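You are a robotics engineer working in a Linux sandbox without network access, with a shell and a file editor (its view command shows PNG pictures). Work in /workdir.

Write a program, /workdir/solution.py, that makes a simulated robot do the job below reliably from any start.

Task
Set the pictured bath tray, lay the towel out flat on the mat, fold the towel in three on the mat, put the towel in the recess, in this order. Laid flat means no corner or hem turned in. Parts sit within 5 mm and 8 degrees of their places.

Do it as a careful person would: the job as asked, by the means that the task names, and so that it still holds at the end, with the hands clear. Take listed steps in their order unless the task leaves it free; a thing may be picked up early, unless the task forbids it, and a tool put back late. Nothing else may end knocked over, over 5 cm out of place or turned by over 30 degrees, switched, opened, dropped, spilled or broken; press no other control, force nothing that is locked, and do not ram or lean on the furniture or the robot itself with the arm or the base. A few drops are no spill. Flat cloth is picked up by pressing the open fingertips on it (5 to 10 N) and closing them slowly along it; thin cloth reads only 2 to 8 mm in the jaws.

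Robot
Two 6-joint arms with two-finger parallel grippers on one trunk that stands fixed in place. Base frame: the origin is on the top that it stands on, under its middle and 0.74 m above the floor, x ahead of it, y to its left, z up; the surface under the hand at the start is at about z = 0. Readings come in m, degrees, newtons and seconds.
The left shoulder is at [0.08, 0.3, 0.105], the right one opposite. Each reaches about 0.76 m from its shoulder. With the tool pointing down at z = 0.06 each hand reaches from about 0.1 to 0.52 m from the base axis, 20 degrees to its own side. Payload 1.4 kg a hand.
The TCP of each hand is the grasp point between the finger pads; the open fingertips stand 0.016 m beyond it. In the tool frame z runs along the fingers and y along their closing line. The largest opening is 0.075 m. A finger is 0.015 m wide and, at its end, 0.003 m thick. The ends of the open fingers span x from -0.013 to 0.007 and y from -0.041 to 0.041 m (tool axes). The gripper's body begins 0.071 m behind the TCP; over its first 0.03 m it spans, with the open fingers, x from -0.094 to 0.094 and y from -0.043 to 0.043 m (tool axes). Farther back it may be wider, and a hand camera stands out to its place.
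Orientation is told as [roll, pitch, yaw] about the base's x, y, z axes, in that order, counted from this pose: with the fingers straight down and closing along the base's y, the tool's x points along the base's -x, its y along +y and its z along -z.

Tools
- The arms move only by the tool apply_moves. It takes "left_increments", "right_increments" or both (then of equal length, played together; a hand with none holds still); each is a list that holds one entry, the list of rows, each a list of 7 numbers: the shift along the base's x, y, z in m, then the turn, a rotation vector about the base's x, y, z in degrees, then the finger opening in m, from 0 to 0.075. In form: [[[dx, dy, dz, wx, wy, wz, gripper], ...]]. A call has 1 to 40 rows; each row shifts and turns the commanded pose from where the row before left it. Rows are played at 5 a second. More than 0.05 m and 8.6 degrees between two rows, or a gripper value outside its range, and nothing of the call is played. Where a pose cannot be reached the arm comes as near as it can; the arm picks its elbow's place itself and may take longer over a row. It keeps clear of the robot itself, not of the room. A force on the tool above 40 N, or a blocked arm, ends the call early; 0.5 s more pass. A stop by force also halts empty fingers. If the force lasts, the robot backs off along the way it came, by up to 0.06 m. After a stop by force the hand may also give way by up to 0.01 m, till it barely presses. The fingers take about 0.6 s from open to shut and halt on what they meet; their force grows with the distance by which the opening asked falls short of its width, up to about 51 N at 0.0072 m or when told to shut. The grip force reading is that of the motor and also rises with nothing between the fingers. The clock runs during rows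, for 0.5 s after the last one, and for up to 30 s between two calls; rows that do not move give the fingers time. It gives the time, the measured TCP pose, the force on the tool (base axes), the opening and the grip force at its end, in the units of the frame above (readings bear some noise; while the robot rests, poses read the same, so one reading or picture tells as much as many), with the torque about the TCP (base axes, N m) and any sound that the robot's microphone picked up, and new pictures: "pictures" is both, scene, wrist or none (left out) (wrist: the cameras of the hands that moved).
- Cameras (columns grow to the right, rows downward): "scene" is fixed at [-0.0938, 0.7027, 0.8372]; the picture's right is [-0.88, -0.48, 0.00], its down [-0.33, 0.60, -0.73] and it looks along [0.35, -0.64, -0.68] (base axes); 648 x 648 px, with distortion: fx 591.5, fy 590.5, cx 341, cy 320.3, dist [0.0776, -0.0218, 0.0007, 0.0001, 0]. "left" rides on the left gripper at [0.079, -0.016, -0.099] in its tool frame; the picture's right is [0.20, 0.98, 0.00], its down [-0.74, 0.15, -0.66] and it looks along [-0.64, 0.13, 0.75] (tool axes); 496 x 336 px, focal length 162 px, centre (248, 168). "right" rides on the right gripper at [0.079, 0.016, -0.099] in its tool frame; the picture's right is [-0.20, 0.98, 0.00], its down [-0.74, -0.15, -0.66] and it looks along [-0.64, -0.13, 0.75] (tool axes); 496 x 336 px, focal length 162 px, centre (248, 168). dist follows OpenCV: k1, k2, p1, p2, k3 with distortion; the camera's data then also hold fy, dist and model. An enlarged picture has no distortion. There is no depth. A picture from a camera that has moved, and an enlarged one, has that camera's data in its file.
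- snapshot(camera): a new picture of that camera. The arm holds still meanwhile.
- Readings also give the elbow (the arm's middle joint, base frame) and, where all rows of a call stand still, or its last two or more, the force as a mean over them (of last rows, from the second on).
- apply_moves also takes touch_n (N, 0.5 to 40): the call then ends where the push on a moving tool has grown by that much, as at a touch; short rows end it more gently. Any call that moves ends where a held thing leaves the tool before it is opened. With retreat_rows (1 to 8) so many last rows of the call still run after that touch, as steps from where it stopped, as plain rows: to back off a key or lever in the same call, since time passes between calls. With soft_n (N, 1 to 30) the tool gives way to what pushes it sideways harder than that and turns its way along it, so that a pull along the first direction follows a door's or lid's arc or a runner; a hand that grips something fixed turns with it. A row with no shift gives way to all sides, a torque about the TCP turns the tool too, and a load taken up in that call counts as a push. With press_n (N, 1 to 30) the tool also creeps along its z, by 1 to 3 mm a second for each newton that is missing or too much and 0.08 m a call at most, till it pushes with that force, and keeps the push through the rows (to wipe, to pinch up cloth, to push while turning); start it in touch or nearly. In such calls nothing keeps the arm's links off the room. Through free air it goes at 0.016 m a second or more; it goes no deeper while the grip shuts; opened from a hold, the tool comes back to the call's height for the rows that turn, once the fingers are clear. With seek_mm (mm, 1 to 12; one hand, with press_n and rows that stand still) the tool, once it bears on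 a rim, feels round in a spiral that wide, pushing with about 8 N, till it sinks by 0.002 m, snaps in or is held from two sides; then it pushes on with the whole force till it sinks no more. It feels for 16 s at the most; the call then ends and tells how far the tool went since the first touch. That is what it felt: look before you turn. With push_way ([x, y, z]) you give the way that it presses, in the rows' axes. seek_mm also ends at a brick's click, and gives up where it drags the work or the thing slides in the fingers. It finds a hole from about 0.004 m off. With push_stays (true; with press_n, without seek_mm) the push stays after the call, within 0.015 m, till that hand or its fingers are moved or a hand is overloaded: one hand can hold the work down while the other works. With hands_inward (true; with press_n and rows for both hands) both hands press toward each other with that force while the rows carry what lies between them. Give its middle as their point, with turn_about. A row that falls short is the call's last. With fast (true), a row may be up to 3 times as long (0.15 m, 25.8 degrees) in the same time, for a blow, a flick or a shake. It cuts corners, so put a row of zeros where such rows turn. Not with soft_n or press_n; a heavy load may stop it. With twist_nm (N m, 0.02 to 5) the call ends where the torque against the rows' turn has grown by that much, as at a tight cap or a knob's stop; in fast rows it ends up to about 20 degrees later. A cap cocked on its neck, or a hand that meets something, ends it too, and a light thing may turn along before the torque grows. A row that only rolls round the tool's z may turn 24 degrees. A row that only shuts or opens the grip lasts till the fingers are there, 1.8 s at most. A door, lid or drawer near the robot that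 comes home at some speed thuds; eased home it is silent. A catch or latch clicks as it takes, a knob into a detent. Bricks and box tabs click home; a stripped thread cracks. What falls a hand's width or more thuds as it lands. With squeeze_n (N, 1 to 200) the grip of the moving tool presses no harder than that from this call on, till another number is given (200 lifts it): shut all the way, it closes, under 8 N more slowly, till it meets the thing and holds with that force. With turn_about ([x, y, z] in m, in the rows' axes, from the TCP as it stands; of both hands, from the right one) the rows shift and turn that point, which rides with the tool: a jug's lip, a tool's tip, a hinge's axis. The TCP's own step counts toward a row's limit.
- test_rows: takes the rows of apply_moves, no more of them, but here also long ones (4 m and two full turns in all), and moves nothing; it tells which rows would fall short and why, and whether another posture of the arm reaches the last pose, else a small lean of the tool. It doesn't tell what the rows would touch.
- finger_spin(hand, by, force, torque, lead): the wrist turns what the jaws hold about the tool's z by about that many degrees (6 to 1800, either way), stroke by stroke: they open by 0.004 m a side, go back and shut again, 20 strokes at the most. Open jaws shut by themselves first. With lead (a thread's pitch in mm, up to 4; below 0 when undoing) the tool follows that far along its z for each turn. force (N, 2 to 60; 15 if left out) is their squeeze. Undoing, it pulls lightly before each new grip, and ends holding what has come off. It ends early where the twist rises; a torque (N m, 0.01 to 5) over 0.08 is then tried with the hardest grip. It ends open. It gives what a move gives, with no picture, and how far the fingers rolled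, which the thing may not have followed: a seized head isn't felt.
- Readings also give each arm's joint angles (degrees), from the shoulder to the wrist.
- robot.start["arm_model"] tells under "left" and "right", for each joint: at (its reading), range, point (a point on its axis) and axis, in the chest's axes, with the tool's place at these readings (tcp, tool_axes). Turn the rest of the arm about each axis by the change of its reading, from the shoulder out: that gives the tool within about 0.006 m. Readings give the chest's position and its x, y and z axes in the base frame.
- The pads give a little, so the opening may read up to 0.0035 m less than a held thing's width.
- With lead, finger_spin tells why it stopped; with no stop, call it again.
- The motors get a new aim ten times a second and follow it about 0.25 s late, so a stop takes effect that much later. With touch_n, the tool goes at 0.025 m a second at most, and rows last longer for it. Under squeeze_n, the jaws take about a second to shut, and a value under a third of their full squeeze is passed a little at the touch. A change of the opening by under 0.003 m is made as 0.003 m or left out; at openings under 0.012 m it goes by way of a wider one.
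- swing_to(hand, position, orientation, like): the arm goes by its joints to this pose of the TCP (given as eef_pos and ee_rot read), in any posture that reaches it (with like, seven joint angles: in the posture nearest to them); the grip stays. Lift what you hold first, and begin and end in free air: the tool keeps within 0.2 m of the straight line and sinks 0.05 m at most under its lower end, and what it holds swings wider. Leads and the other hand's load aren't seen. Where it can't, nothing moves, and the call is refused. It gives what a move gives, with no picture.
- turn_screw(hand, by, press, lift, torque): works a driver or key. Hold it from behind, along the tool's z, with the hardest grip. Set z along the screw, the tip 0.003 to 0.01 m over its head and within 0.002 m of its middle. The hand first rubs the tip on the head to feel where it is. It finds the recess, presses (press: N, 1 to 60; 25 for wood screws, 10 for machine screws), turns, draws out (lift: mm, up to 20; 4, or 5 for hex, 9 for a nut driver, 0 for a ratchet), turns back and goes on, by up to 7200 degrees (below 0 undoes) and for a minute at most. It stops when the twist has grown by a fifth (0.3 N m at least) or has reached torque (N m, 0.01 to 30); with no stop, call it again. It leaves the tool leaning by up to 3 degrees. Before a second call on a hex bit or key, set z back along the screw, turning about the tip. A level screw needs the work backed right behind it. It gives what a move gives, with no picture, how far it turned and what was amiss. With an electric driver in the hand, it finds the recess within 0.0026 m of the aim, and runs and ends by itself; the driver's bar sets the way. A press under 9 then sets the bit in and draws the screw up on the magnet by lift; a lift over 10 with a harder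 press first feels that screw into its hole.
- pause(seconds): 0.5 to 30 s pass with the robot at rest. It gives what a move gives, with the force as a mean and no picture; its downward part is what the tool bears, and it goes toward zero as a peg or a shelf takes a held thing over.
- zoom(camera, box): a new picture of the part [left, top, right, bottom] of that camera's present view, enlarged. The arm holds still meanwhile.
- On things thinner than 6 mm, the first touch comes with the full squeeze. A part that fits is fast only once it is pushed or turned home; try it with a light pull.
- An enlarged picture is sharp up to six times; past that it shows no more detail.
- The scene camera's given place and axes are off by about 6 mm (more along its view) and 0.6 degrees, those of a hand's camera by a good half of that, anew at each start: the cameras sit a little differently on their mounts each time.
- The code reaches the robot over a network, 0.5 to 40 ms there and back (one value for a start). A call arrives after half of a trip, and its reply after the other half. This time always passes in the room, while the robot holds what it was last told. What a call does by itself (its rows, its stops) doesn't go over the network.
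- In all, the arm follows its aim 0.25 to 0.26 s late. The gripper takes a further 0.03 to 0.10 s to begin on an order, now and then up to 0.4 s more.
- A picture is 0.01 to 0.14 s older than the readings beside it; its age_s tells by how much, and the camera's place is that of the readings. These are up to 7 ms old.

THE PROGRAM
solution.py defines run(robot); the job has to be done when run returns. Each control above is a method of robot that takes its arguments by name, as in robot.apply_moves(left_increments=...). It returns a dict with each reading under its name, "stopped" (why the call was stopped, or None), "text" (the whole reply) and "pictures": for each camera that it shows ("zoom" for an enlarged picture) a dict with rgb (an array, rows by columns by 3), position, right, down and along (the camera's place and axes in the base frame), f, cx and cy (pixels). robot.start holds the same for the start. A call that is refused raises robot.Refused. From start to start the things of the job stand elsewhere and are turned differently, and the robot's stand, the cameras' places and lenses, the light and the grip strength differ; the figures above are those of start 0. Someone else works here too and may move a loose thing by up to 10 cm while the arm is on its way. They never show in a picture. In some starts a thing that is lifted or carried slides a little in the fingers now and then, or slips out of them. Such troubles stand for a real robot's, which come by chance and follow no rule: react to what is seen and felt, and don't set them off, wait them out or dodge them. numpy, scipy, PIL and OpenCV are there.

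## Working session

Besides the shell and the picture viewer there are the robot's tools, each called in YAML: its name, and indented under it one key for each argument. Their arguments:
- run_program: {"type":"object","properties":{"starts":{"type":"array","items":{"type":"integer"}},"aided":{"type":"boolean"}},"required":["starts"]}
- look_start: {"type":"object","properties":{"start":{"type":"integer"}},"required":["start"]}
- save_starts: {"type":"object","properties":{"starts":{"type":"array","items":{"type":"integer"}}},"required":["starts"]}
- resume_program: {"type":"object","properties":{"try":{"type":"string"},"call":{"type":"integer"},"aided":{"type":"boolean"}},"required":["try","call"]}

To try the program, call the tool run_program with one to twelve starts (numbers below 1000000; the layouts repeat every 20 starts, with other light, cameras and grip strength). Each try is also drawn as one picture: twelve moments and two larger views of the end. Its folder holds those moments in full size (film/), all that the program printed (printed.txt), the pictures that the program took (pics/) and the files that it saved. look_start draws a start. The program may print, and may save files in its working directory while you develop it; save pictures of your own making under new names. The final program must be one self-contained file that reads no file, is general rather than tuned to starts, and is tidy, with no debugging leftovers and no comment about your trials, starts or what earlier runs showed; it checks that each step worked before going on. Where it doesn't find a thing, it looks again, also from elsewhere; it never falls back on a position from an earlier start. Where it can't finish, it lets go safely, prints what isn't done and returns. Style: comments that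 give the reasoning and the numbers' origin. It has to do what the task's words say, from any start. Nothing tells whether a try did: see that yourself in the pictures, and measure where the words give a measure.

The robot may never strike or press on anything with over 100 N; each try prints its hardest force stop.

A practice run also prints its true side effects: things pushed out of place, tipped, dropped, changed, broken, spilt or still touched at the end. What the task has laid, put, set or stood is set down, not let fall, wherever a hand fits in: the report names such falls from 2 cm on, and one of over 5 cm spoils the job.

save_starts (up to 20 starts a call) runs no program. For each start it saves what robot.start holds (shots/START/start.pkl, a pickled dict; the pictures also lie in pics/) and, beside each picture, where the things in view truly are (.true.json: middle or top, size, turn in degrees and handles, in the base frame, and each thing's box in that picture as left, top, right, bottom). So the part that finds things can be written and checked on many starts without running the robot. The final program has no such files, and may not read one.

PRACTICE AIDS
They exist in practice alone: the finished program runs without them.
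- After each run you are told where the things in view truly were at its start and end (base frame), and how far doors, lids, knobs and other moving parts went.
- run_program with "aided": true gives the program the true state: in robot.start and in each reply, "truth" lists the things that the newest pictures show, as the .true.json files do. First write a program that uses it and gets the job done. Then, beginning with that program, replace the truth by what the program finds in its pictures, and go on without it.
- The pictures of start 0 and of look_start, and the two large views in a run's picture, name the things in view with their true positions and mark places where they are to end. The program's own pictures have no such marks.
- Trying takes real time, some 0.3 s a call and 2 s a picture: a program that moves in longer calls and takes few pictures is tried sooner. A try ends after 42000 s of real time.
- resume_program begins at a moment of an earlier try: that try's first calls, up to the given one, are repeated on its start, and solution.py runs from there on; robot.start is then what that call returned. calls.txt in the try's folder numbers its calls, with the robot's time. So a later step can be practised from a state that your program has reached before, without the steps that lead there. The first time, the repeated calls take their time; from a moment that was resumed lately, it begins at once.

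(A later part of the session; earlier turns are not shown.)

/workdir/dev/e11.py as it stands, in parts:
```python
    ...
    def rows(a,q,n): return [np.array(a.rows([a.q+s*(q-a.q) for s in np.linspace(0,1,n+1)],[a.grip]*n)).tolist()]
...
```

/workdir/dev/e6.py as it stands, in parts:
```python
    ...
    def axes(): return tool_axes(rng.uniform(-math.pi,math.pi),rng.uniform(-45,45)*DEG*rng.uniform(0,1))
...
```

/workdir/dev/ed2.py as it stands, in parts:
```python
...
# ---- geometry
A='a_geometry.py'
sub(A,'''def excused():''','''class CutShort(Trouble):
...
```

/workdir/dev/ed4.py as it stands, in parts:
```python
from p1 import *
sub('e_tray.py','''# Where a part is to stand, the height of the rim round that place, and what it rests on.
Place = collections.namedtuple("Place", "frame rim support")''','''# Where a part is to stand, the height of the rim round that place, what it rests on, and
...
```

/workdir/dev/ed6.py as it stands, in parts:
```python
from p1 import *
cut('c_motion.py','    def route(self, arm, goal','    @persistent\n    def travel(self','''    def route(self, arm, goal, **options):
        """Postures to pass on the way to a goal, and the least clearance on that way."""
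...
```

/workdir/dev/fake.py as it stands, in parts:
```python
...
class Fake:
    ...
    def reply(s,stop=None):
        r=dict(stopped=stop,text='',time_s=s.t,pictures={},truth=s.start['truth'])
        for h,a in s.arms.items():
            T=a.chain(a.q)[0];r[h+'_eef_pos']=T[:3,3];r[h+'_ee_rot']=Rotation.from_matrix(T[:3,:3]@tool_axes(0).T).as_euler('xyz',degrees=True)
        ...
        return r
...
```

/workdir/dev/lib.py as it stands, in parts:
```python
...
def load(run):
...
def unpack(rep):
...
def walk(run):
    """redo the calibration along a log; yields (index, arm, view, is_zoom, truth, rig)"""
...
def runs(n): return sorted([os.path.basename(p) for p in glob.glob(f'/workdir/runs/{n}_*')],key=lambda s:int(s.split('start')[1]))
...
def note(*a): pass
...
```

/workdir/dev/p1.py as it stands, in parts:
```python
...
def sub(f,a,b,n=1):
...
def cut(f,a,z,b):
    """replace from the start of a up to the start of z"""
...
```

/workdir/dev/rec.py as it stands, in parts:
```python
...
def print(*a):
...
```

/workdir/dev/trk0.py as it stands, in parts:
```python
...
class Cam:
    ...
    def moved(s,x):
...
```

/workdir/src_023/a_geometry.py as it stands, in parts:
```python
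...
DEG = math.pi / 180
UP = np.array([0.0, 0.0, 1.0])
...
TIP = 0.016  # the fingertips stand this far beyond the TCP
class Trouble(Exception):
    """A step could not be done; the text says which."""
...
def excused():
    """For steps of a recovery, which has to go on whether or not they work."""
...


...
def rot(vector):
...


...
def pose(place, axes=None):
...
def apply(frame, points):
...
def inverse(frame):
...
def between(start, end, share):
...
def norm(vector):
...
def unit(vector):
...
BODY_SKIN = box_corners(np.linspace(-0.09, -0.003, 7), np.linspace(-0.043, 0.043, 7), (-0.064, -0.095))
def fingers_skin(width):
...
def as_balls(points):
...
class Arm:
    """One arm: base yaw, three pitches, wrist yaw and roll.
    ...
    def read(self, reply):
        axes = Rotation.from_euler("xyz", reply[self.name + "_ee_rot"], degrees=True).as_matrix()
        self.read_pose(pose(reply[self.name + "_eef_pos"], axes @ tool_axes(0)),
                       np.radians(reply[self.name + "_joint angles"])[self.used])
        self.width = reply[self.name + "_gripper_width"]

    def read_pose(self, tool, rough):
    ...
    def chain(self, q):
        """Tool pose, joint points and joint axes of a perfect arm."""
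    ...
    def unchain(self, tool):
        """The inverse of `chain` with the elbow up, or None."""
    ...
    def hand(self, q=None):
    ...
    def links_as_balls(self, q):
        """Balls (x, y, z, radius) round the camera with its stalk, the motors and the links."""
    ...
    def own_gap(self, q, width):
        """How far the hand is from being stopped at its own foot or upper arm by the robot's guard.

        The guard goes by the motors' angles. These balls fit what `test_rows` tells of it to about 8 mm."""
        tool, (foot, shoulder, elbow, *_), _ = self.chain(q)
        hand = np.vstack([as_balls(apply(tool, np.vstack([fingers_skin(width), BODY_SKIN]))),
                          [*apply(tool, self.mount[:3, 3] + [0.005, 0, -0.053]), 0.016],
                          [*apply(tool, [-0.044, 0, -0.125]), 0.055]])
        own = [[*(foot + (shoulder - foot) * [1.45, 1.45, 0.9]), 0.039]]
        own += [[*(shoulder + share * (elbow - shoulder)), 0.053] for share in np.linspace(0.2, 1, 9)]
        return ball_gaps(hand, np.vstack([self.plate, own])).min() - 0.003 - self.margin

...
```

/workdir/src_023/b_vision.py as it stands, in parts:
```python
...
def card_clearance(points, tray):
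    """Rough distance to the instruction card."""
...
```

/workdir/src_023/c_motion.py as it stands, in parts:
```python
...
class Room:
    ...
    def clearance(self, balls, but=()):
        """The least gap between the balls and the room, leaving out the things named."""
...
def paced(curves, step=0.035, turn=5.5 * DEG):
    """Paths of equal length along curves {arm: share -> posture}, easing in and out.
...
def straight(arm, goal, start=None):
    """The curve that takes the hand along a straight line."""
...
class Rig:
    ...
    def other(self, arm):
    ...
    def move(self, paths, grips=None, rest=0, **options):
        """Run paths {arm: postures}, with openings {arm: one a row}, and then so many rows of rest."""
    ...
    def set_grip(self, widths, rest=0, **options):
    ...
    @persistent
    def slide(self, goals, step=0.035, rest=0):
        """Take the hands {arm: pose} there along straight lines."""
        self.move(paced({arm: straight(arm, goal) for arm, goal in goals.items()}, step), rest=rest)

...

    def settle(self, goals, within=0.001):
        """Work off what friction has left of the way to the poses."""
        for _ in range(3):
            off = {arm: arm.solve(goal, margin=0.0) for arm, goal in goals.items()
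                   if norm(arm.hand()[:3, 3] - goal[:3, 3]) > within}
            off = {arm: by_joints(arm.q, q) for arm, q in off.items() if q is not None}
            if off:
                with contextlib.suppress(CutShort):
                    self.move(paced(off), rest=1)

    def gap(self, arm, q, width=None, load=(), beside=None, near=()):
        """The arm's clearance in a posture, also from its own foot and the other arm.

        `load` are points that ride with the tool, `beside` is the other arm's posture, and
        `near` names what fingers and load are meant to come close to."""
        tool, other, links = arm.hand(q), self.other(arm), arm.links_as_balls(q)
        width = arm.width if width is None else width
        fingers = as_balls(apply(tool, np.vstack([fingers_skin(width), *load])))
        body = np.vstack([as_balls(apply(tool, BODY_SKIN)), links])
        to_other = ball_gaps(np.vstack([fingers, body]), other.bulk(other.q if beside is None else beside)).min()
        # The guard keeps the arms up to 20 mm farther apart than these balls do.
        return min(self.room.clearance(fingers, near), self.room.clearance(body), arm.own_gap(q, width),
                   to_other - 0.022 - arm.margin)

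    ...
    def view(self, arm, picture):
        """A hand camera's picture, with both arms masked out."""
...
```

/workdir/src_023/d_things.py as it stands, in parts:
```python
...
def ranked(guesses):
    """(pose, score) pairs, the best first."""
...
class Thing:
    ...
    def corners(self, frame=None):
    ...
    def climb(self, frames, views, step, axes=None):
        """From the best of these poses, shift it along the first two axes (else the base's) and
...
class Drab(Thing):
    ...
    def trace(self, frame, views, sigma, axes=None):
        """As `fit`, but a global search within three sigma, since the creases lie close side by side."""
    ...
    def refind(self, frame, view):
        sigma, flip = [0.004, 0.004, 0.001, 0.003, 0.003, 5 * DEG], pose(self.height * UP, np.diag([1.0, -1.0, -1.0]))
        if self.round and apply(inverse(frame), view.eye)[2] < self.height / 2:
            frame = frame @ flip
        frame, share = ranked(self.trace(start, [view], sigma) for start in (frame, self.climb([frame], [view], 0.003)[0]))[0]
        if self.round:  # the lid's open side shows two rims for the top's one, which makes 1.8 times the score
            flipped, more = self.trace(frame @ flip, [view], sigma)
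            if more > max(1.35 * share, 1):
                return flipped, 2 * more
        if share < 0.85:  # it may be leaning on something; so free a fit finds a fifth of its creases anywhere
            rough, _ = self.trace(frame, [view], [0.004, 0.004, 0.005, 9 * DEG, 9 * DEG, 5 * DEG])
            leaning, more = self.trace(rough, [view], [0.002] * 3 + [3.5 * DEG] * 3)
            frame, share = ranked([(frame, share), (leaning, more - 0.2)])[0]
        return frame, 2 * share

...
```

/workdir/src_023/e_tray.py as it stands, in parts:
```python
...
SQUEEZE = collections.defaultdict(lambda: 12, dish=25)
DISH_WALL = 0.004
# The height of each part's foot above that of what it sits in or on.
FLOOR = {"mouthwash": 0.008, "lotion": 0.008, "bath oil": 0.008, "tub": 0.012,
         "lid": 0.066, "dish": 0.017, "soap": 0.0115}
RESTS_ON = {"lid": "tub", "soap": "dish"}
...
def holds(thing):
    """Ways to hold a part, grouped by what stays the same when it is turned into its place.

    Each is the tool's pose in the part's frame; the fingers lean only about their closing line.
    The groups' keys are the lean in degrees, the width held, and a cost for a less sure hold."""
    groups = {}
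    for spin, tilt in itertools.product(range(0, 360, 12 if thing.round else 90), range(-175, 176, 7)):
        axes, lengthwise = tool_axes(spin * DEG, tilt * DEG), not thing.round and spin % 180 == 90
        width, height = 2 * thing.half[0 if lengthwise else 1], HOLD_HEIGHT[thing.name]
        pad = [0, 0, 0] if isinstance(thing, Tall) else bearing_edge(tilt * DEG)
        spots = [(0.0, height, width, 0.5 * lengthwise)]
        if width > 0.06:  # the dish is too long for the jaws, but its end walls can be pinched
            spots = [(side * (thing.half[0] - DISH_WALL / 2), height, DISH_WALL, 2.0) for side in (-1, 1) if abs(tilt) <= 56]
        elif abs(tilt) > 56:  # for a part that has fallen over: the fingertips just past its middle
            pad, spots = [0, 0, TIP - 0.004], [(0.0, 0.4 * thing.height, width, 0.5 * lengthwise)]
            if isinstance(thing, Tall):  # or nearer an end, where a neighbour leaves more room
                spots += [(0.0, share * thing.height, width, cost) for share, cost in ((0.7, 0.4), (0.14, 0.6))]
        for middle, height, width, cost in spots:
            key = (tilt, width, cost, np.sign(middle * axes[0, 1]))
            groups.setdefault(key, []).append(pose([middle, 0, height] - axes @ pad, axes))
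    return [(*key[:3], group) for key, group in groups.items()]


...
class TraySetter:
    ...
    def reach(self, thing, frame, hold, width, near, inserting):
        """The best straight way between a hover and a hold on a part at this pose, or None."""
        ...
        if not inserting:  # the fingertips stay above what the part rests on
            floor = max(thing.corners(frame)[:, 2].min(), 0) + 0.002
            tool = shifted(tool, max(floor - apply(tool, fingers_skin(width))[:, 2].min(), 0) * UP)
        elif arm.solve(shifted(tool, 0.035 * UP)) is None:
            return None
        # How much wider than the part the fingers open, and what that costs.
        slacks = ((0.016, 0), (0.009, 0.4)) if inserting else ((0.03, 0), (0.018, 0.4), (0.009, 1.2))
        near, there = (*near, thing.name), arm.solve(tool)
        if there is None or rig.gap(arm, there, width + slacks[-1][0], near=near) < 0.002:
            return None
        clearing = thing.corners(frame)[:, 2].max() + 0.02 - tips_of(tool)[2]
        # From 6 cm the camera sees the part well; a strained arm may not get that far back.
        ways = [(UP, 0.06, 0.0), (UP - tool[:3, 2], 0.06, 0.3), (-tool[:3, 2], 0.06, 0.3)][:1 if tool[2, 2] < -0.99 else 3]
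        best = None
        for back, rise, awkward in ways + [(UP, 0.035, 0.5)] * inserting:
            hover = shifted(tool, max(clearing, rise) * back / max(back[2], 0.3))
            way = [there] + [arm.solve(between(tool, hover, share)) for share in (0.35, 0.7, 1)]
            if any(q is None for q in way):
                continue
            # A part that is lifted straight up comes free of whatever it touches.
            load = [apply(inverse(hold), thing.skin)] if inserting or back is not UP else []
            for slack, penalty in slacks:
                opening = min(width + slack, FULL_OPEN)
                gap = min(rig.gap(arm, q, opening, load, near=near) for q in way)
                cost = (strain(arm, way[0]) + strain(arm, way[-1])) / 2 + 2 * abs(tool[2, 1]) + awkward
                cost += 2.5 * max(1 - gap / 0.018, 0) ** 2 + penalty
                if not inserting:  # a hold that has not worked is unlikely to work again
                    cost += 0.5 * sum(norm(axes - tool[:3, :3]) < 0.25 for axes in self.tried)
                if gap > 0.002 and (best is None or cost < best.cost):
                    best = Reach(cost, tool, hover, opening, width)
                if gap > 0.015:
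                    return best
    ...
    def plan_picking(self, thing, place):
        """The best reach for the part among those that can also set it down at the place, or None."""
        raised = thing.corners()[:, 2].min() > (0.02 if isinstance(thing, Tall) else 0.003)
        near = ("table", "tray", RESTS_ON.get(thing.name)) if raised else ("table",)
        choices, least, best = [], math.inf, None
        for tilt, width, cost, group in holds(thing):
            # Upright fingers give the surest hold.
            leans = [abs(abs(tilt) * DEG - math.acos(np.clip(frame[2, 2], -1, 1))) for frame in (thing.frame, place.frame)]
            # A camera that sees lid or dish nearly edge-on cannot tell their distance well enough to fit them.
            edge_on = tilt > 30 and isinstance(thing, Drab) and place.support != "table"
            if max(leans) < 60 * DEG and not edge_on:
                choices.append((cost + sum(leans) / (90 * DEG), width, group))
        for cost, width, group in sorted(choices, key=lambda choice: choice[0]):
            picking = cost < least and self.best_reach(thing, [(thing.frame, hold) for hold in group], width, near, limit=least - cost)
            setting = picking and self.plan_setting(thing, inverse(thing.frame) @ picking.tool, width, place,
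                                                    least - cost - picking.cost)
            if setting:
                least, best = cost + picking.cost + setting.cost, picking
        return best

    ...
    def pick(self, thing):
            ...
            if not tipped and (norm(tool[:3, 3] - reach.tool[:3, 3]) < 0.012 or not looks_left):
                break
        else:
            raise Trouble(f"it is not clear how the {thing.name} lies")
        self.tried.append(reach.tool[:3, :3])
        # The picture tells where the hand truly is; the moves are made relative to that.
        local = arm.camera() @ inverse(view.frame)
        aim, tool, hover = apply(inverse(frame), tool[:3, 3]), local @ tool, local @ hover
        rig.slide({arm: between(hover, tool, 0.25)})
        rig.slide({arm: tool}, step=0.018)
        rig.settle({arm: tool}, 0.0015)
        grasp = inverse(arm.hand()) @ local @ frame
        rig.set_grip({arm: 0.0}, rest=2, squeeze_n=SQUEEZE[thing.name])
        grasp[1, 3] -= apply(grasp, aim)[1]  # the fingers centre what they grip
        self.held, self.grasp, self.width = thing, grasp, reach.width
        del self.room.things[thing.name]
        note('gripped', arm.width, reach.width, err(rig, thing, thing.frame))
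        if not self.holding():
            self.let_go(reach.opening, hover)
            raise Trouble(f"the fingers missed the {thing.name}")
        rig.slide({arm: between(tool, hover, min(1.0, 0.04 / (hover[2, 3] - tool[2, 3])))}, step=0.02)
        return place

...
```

View /workdir/v/s.png

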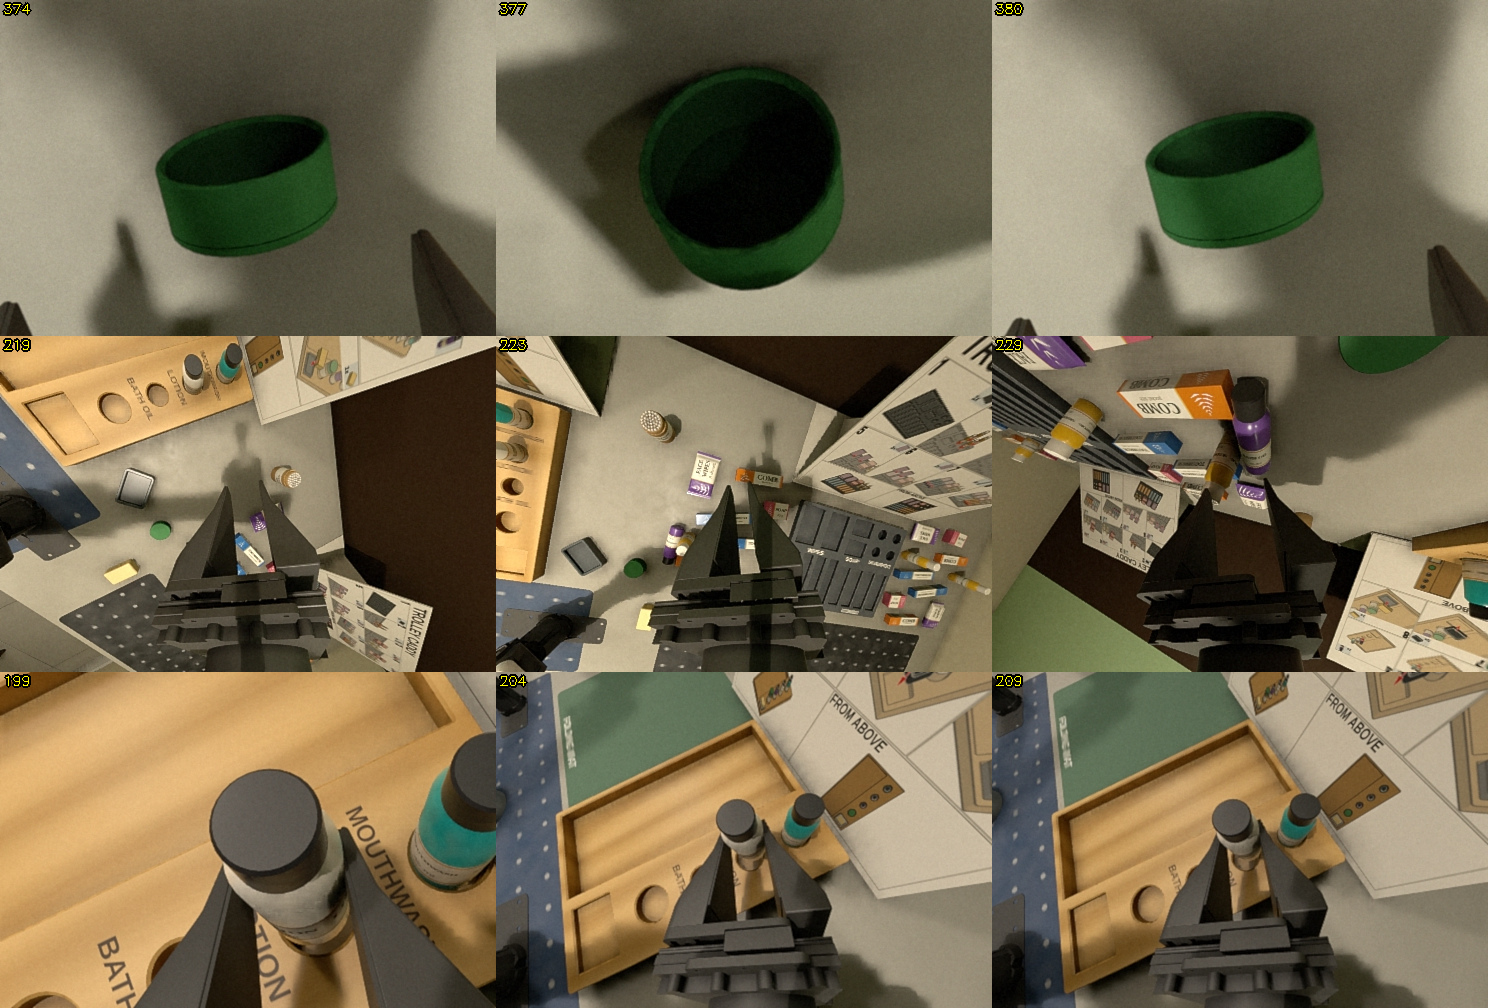

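```bash
cd /workdir/dev; grep -n "def card_clearance" -A12 ../src/b_vision.py; cat > t112.py <<'E'
from lib import *
run=sys.argv[1];K=int(sys.argv[2]);log,_=load(run)
for k,arm,v,z,truth,rig in walk(run):
    if k>=K-2: break
a=rig.right
for k in range(K-5,K+2):
    n,kw,r,_=log[k];t=[t['centre'] for t in r.get('truth') or [] if 'tray leaflet' in t['name']]
    if n=='apply_moves' and 'right_increments' in kw:
        a.read(r);rows=np.array(kw['right_increments'][0]);T=a.chain(a.q)[0];out=[]
        for row in rows[::-1]:
            q=a.unchain(T);B=np.vstack([as_balls(apply(a.hand(q),np.vstack([fingers_skin(row[6]),BODY_SKIN]))),a.links_as_balls(q)]);g=card_clearance(B[:,:3],rig.survey.tray)-B[:,3]
            out.append((round(g.min()*1000),int(g.argmin()-len(B)+14),apply(inverse(rig.survey.tray),B[g.argmin(),:3]).round(2).tolist()))
            T=pose(T[:3,3]-row[:3],rot(-row[3:6]*DEG)@T[:3,:3])
        print(k,t,min(out),[o[0] for o in out[::-1]])
    else: print(k,n,t)
E
python3 t112.py 023_start61 119; python3 t112.py 023_start63 139;  python3 t112.py 021_start21 51
```

```text
372:def card_clearance(points, tray):
373-    """Rough distance to the instruction card."""
374-    x, y, z = np.moveaxis(apply(inverse(tray), points), -1, 0)
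375-    gaps = np.stack([0.93 * (0.18 + 0.39 * z - x), abs(y - 0.035) - 0.195, z - 0.275], axis=-1)
376-    return solid_distance(gaps)
377-
378-
379-class Survey:
380-    """A Kalman filter over both arms' errors and the places of tray and mat.
381-
382-    Every hand picture that shows some of their edges improves it, and gets its own exact pose."""
383-
384-    # What the arm model leaves unexplained in one picture, and how far the tray may creep.
114 snapshot [[0.585, -0.15, 0.133]]
115 zoom [[0.585, -0.15, 0.133]]
116 [[0.585, -0.15, 0.133]] (15, -215, [0.3, -0.17, 0.28]) [69, 84, 101, 121, 142, 163, 171, 161, 157, 152, 147, 142, 138, 133, 129, 125, 121, 117, 115, 113, 112, 110, 109, 111, 115, 122, 134, 148, 153, 138, 103, 70, 45, 32, 26, 20, 15, 16, 17, 17]
117 snapshot [[0.585, -0.15, 0.133]]
118 zoom [[0.585, -0.15, 0.133]]
119 [[0.595, -0.15, 0.133]] (15, -215, [0.3, -0.18, 0.25]) [15, 17, 16]
120 [[0.595, -0.148, 0.133]] (19, -215, [0.3, -0.18, 0.2]) [19, 20, 20, 21, 21]
134 [[0.635, -0.2, 0.133]] (22, -215, [0.26, -0.18, 0.24]) [22]
135 snapshot [[0.635, -0.2, 0.133]]
136 zoom [[0.635, -0.2, 0.133]]
137 [[0.635, -0.2, 0.133]] (17, -215, [0.26, -0.18, 0.2]) [20, 18, 17]
138 [[0.637, -0.199, 0.133]] (18, -215, [0.26, -0.18, 0.21]) [18, 19, 19, 20]
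139 [[0.638, -0.198, 0.133]] (17, -215, [0.26, -0.18, 0.15]) [17, 17]
140 [[0.638, -0.198, 0.133]] (21, -215, [0.26, -0.18, 0.16]) [21, 21]
46 snapshot [[0.585, -0.15, 0.133]]
47 zoom [[0.585, -0.15, 0.133]]
48 [[0.586, -0.15, 0.133]] (14, -215, [0.3, -0.17, 0.27]) [71, 94, 115, 129, 134, 115, 91, 68, 48, 35, 20, 27, 33, 30, 23, 18, 14, 15, 16, 16]
49 snapshot [[0.586, -0.15, 0.133]]
50 zoom [[0.586, -0.15, 0.133]]
51 [[0.591, -0.147, 0.133]] (13, -215, [0.31, -0.17, 0.19]) [19, 13, 13]
52 [[0.591, -0.147, 0.133]] (9, -215, [0.31, -0.17, 0.18]) [9, 17, 17, 17]
```

```bash
cd /workdir/dev; cat > t113.py <<'E'
from lib import *
R=[]
for n in ('021','023'):
  for r in runs(n):
    log,_=load(r);a=Arm('right',unpack(log[0][2]));side=np.zeros(6);c=a.q.copy();moved=np.zeros(6,bool)
    for name,kw,rep,_ in log[1:]:
        if name!='apply_moves': continue
        q0=a.q.copy();a.read(rep)
        if 'right_increments' not in kw: continue
        rows=np.array(kw['right_increments'][0]);c=q0+side*a.lag;T=a.chain(c)[0];C=[c]
        for row in rows:
            T=pose(T[:3,3]+row[:3],rot(row[3:6]*DEG)@T[:3,:3]);q=a.unchain(T);C.append(C[-1] if q is None else q)
        d=np.diff(C,axis=0);dc=C[-1]-C[0];dq=a.q-q0;bad=rep['stopped'] or 'press_n' in kw or 'short' in rep['text'] or norm(rep['right_ft_force'])>7
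        for j in range(6):
            s=np.sign(dc[j]);mono=(d[:,j]*s>-.05*DEG).all()
            if not bad and len(rows)<9 and mono and moved[j] and s==-side[j] and dq[j]*s>.08*DEG and abs(dq[j])<3*DEG:
                R.append((int(r.split('start')[1]),j,(dc[j]-dq[j])*s/2/DEG,abs(np.r_[0,a.load(a.q),0][j]),s,abs(dq[j])/DEG,len(rows)))
            big=d[abs(d[:,j])>.1*DEG,j]
            if len(big): side[j]=np.sign(big[-1]);moved[j]=not bad and (mono and dq[j]*s>.08*DEG or len(big)>3 and abs(big[-3:].sum())>3*DEG)
R=np.array(R);pickle.dump(R,open('/tmp/lag.pkl','wb'))
for j in range(6):
    X=R[R[:,1]==j];per=[np.median(X[X[:,0]==s,2]) for s in np.unique(X[:,0]) if (X[:,0]==s).sum()>3]
    res=X[:,2]-np.array([np.median(X[X[:,0]==s,2]) for s in X[:,0]])
    print(j,len(X),'median %.2f model %.2f sd %.2f between starts %.2f within %.2f'%(np.median(X[:,2]),a.lag[j]/DEG,X[:,2].std(),np.std(per),res.std()),'load slope',np.polyfit(X[:,3]+1e-9*np.arange(len(X)),res,1).round(3) if 0<j<5 else '','corr',np.corrcoef(X[:,3]+1e-9*np.arange(len(X)),res)[0,1].round(2),np.round(per,2)[:12])
E
python3 t113.py
```

```text
0 1386 median 0.21 model 0.28 sd 0.09 between starts 0.01 within 0.09 load slope  corr -0.01 [0.21 0.2  0.19 0.2  0.2  0.2  0.2  0.21 0.22 0.2  0.2  0.2 ]
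1 1050 median 0.67 model 0.68 sd 0.29 between starts 0.08 within 0.27 load slope [ 0.043 -0.209] corr 0.43 [0.75 0.66 0.71 0.7  0.66 0.66 0.56 0.62 0.53 0.54 0.64 0.7 ]
2 1025 median 0.76 model 0.83 sd 0.26 between starts 0.08 within 0.24 load slope [ 0.013 -0.072] corr 0.05 [0.77 0.7  0.83 0.92 0.82 0.86 0.71 0.8  0.89 0.82 0.76 0.87]
3 741 median 0.54 model 0.50 sd 0.33 between starts 0.11 within 0.30 load slope [ 0.265 -0.072] corr 0.23 [0.54 0.44 0.51 0.6  0.62 0.76 0.49 0.36 0.69 0.52 0.6  0.61]
4 673 median 0.38 model 0.38 sd 0.15 between starts 0.02 within 0.15 load slope [ 0.089 -0.003] corr 0.09 [0.41 0.36 0.37 0.37 0.36 0.38 0.4  0.38 0.44 0.36 0.36 0.37]
5 1646 median 0.53 model 0.60 sd 0.14 between starts 0.03 within 0.13 load slope  corr -0.01 [0.52 0.55 0.52 0.6  0.48 0.54 0.55 0.53 0.58 0.51 0.52 0.52]
```

```bash
cd /workdir/dev; python3 - <<'E'
from p1 import *
# force reading
sub('a_geometry.py','''        self.width = reply[self.name + "_gripper_width"]
''','''        self.width, self.force = reply[self.name + "_gripper_width"], norm(reply[self.name + "_ft_force"])
''')
sub('a_geometry.py','''        These balls fit what''' if 0 else '''own = [[*(foot + (shoulder - foot) * [1.45, 1.45, 0.9]), 0.039]]''','''own = [[*(foot + (shoulder - foot) * [1.1, 1.1, 0.8]), 0.045]]''')
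f='c_motion.py'
sub(f,'''    def slide(self, goals, step=0.035, rest=0):
        """Take the hands {arm: pose} there along straight lines."""
        self.move(paced({arm: straight(arm, goal) for arm, goal in goals.items()}, step), rest=rest)''','''    def slide(self, goals, step=0.035, rest=0, **options):
        """Take the hands {arm: pose} there along straight lines."""
        self.move(paced({arm: straight(arm, goal) for arm, goal in goals.items()}, step), rest=rest, **options)''')
sub(f,'''    def settle(self, goals, within=0.001):
        """Work off what friction has left of the way to the poses."""''','''    def settle(self, goals, within, force=math.inf):
        """Work off what friction has left of the way to the poses, unless a hand meets this force."""''')
sub(f,'''if norm(arm.hand()[:3, 3] - goal[:3, 3]) > within}''','''if norm(arm.hand()[:3, 3] - goal[:3, 3]) > within and arm.force < force}''')
sub(f,'''    def gap(self, arm, q, width=None, load=(), beside=None, near=()):''','''    def gap(self, arm, q, width=None, load=(), beside=None, near=(), daring=0.0):''')
sub(f,'''        `load` are points that ride with the tool, `beside` is the other arm's posture, and
        `near` names what fingers and load are meant to come close to."""''','''        `load` are points that ride with the tool, `beside` is the other arm's posture, `near` names
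        what fingers and load are meant to come close to, and `daring` is added to the gap from the foot."""''')
sub(f,'''self.room.clearance(body), arm.own_gap(q, width),''','''self.room.clearance(body), arm.own_gap(q, width) + daring,''')
sub('b_vision.py','''    """Rough distance to the instruction card."""''','''    """Rough distance to the instruction card, with 12 mm to spare at the end that the hand works beside."""''')
sub('b_vision.py','abs(y - 0.035) - 0.195','abs(y - 0.029) - 0.201')
f='d_things.py'
cut(f,'''        if self.round and apply(inverse(frame), view.eye)[2] < self.height / 2:''','''            flipped, more''','''        facing = unit(apply(inverse(frame), view.eye) - self.height / 2 * UP)[2]
        two_sided = self.round and abs(facing) > 0.5  # nearly edge-on, the lid's sides look alike
        if two_sided and facing < 0:
            frame = frame @ flip
        frame, share = ranked(self.trace(start, [view], sigma) for start in (frame, self.climb([frame], [view], 0.003)[0]))[0]
        if two_sided:  # the open side shows two rims for the top's one, which makes 1.8 times the score
''')
f='e_tray.py'
sub(f,'''DISH_WALL = 0.004
''','''DISH_WALL = 0.004
TOUCH = 11  # newtons; in free air the joints' friction seldom reads as more
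''')
sub(f,'''        elif abs(tilt) > 56:  # for''','''        elif thing.name == "dish" and abs(tilt) <= 56:  # off its middle, the hand keeps farther from the arm's foot
            spots += [(side * 0.012, height, width, 0.8) for side in (-1, 1)]
        elif abs(tilt) > 56:  # for''')
sub(f,'''key = (tilt, width, cost, np.sign(middle * axes[0, 1]))''','''key = (tilt, width, cost, *np.round(middle * axes[0], 4))''')
sub(f,'''        if there is None or rig.gap(arm, there, width + slacks[-1][0], near=near) < 0.002:
            return None
''','''        # The guard really stops the hand about 4 mm nearer to the foot than `own_gap` tells.
        if there is None or rig.gap(arm, there, width + slacks[-1][0], near=near, daring=0.004) < 0.002:
            return None
        # Only the fingers' ends are meant to come close to table and tray; a lean brings their heels down too.
        heels = as_balls(apply(tool, [point for point in fingers_skin(width) if point[2] < TIP - 0.03]))
        heel_gap = self.room.clearance(heels, set(near) - {"table", "tray"})
''')
sub(f,'''gap = min(rig.gap(arm, q, opening, load, near=near) for q in way)''','''gap = min(heel_gap, *(rig.gap(arm, q, opening, load, near=near, daring=0.004) for q in way))''')
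sub(f,'''        raised = thing.corners()[:, 2].min() > (0.02 if isinstance(thing, Tall) else 0.003)
        near = ("table", "tray", RESTS_ON.get(thing.name)) if raised else ("table",)
''','''        near = ["table"]
        if thing.corners()[:, 2].min() > (0.02 if isinstance(thing, Tall) else 0.003):  # it rests on something
            near += ["tray", *(name for name, other in self.room.things.items()
                               if norm((other.middle - thing.middle)[:2]) < 0.025)]
''')
cut(f,'''        rig.slide({arm: between(hover, tool, 0.25)})''','''        del self.room.things[thing.name]
        note('gripped\'''','''        rig.slide({arm: between(hover, tool, 0.25)})
        with excused():  # if only the fingertips have touched, the part is within their reach
            rig.slide({arm: tool}, step=0.018, touch_n=TOUCH + 3)
        if norm((arm.hand() - tool)[:3, 3]) > 0.016:
            raise Trouble(f"something is in the way to the {thing.name}")
        rig.settle({arm: tool}, 0.0015, TOUCH)
        grasp = inverse(arm.hand()) @ local @ frame
        grasp[1, 3] -= apply(grasp, aim)[1]  # the fingers centre what they grip
        self.held, self.grasp, self.width = thing, grasp, reach.width
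        rig.set_grip({arm: 0.0}, rest=2, squeeze_n=SQUEEZE[thing.name])
''')
sub(f,'''                rig.settle({arm: over}, 0.0012)
''','''                rig.settle({arm: over}, 0.0012, TOUCH)
                if arm.force > TOUCH + 4:
                    raise Trouble(f"something is in the way of the {thing.name}")
''')
sub(f,'''            if thing.frame[2, 3] < place.rim - probe + 0.004 and thing.frame[:3, 2] @ goal[:3, 2] > math.cos(7 * DEG):
''','''            # If it lies true and still won't sink, it is the hand that is held up, and the part can settle by itself.
            true = len(nudges) < 7 and abs(thing.frame - goal)[:2, 3].max() < 0.0015
            if thing.frame[2, 3] < place.rim - probe + 0.004 + 0.003 * true and thing.frame[:3, 2] @ goal[:3, 2] > math.cos(7 * DEG):
''')
E
sed -i 's/^def why/def why/' t96.py; python3 t107.py | grep " 0.05 " | head -30 | cut -c1-150
```

```text
-56 0.05 own 0 strain 0.2 low -22 None q[ 58.  21. 138.  72. 118. -22.] own 9 strain 0.2 low -22 None q[-58.  22. 137.  73.  67.  18.]
-56 0.05 own -1 strain 0.2 low -22 None q[ 56.  19. 141.  71. 120. -23.] own 3 strain 0.2 low -22 None q[-56.  20. 139.  72.  65.  19.]
-56 0.05 own 3 strain 0.2 low -22 None q[ 60.  22. 136.  74. 117. -21.] own 16 strain 0.3 low -22 None q[-60.  24. 134.  75.  68.  17.]
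-49 0.05 own 5 strain 0.2 low -8 None q[ 56.  12. 140.  71. 117. -26.] own 5 strain 0.2 low -8 3.1 q[-56.  14. 139.  72.  68.  22.]
-49 0.05 own 1 strain 0.2 low -8 None q[ 54.  10. 143.  70. 118. -28.] own 0 strain 0.2 low -8 None q[-54.  12. 141.  70.  67.  23.]
-49 0.05 own 6 strain 0.2 low -8 None q[ 58.  14. 138.  72. 116. -25.] own 11 strain 0.2 low -8 2.2 q[-58.  16. 136.  73.  70.  20.]
-42 0.05 own 3 strain 0.2 low 0 2.5 q[ 54.   4. 142.  69. 115. -31.] own 0 strain 0.2 low 0 3.2 q[-54.   6. 141.  70.  70.  26.]
-42 0.05 own 0 strain 0.2 low 0 2.9 q[ 52.   2. 145.  69. 117. -33.] own -5 strain 0.2 low 0 None q[-52.   4. 143.  69.  69.  28.]
-42 0.05 own 8 strain 0.2 low 0 2.5 q[ 56.   6. 140.  70. 114. -29.] own 7 strain 0.2 low 0 2.3 q[-56.   8. 138.  71.  71.  25.]
-35 0.05 own 0 strain 0.2 low 0 2.5 q[ 51.  -4. 144.  69. 113. -36.] own -3 strain 0.2 low 0 None q[-52.  -2. 142.  69.  72.  31.]
-35 0.05 own -1 strain 0.2 low 0 2.9 q[ 49.  -7. 146.  68. 114. -39.] own -8 strain 0.2 low 0 None q[-49.  -5. 144.  68.  71.  33.]
-35 0.05 own 4 strain 0.2 low 0 1.7 q[ 54.  -2. 142.  69. 112. -34.] own 3 strain 0.2 low 0 2.6 q[-54.   0. 140.  69.  73.  29.]
-28 0.05 own -1 strain 0.2 low 1 2.8 q[ 47. -12. 145.  68. 110. -42.] own -6 strain 0.2 low 1 None q[-48. -10. 144.  68.  75.  36.]
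-28 0.05 own -3 strain 0.2 low 1 None q[ 44. -15. 147.  68. 112. -45.] own -10 strain 0.2 low 1 None q[-45. -13. 146.  68.  73.  39.]
-28 0.05 own 1 strain 0.2 low 1 2.2 q[ 50. -10. 143.  68. 109. -39.] own -1 strain 0.2 low 1 2.7 q[-51.  -8. 142.  68.  76.  34.]
-21 0.05 own -2 strain 0.2 low 1 None q[ 42. -20. 146.  68. 107. -48.] own -9 strain 0.2 low 1 None q[-43. -18. 145.  68.  78.  42.]
-21 0.05 own -4 strain 0.2 low 1 None q[ 39. -22. 148.  68. 108. -52.] own -11 strain 0.2 low 1 None q[-40. -20. 147.  68.  77.  46.]
-21 0.05 own 0 strain 0.2 low 1 2.7 q[ 46. -17. 145.  68. 106. -45.] own -4 strain 0.2 low 1 None q[-46. -15. 144.  67.  78.  39.]
-14 0.05 own -4 strain 0.2 low 1 None q[ 36. -26. 147.  68. 103. -56.] own -10 strain 0.2 low 1 None q[-37. -25. 146.  67.  82.  50.]
-14 0.05 own -6 strain 0.2 low 1 None q[ 31. -28. 148.  68. 104. -60.] own -11 strain 0.2 low 1 None q[-33. -27. 147.  68.  81.  54.]
-14 0.05 own -2 strain 0.2 low 1 None q[ 40. -24. 146.  67. 102. -52.] own -8 strain 0.1 low 1 None q[-41. -22. 145.  67.  82.  46.]
-7 0.05 own -5 strain 0.2 low 1 None q[ 29. -31. 147.  67.  98. -63.] own -11 strain 0.1 low 1 None q[-31. -30. 147.  67.  87.  57.]
-7 0.05 own -7 strain 0.2 low 1 None q[ 24. -33. 148.  68.  98. -68.] own -11 strain 0.2 low 1 None q[-26. -32. 148.  68.  86.  61.]
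-7 0.05 own -4 strain 0.2 low 1 None q[ 34. -29. 146.  67.  98. -59.] own -10 strain 0.1 low 1 None q[-35. -28. 146.  66.  87.  52.]
0 0.05 own -7 strain 0.2 low 2 None q[ 21. -35. 147.  68.  92. -72.] own -11 strain 0.2 low 2 None q[-23. -34. 147.  67.  92.  64.]
0 0.05 own -8 strain 0.2 low 2 None q[ 15. -36. 148.  69.  92. -77.] own -11 strain 0.2 low 2 None q[-18. -36. 148.  68.  92.  70.]
0 0.05 own -5 strain 0.2 low 2 None q[ 26. -34. 147.  67.  92. -66.] own -11 strain 0.1 low 2 None q[-28. -33. 146.  66.  92.  59.]
7 0.05 own -8 strain 0.2 low 1 None q[ 11. -37. 147.  69.  85. -81.] own -11 strain 0.2 low 1 None q[-14. -37. 147.  68.  99.  73.]
7 0.05 own -8 strain 0.2 low 1 None q[  5. -38. 147.  70.  85. -87.] own -11 strain 0.2 low 1 None q[ -8. -37. 147.  69.  99.  80.]
7 0.05 own -7 strain 0.2 low 1 None q[ 17. -37. 147.  68.  85. -75.] own -12 strain 0.2 low 1 None q[-20. -36. 147.  67.  99.  68.]
```

```bash
cd /workdir; ls; ls dev | head -150 | tr '\n' ' '; wc -l src/*.py; cat dev/build.py
```

```text
dev
pics
runs
shots
solution.py
src
src_021
src_022
src_023
start0
v
a1.py a2.py a3.py build.py c0.txt cache.py cache2.py cache3.py cache4.py core0.py core1.py drops022_0.pkl drops022_1.pkl dry.py e1.py e10.py e11.py e2.py e3.py e4.py e5.py e6.py e7.py e8.py e9.py e_tray_old.py ed1.py ed2.py ed3.py ed4.py ed5.py ed6.py f_towel_011.txt fake.py fakecloth.py fakeitems.py grip.pkl guard.pkl guards.pkl kin0.py lag.pkl last022_0.pkl last022_1.pkl lib.py lids0.pkl lids1.pkl model.py mont.py o0 o1 oracle022.pkl outl011.pkl p1.py postures.pkl reach.py rec.py sc.py sc2.py sc3.py src_012 src_013 stock.pkl t1.py t10.py t100.py t101.py t102.py t103.py t104.py t105.py t106.py t107.py t108.py t109.py t11.py t110.py t111.py t112.py t113.py t12.py t13.py t14.py t15.py t16.py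 t17.py t18.py t19.py t2.py t20.py t21.py t22.py t23.py t24.py t25.py t26.py t27.py t28.py t29.py t3.py t30.py t31.py t32.py t33.py t34.py t35.py t36.py t37.py t38.py t39.py t4.py t40.py t41.py t42.py t43.py t44.py t45.py t46.py t47.py t48.py t49.py t5.py t50.py t51.py t52.py t53.py t54.py t55.py t56.py t57.py t58.py t59.py t6.py t60.py t61.py t62.py t63.py t64.py t65.py t66.py t67.py t68.py t69.py t7.py t70.py t71.py t72.py t73.py t74.py t75.py t8.py    354 src/a_geometry.py
   525 src/b_vision.py
   500 src/c_motion.py
   358 src/d_things.py
   510 src/e_tray.py
   752 src/f_towel.py
    54 src/g_main.py
  3053 total
import sys,glob,pickle,numpy as np
src=''.join(open(f).read() for f in sorted(glob.glob('/workdir/src/*.py'))).rstrip()+'\n'
if len(sys.argv)>1:
    K=[]
    for i in range(20):
        s=pickle.load(open(f'/workdir/shots/{i}/start.pkl','rb'));K.append(np.r_[s['left_eef_pos'],s['right_eef_pos'],s['pictures']['scene']['position']].round(3).tolist())
    src+=f'KEYS={K}\n'+open('/workdir/dev/rec.py').read()+''.join(open(f).read() for f in sys.argv[1:])
open('/workdir/solution.py','w').write(src);compile(src,'s','exec');print(len(src.split('\n')),'lines')
```

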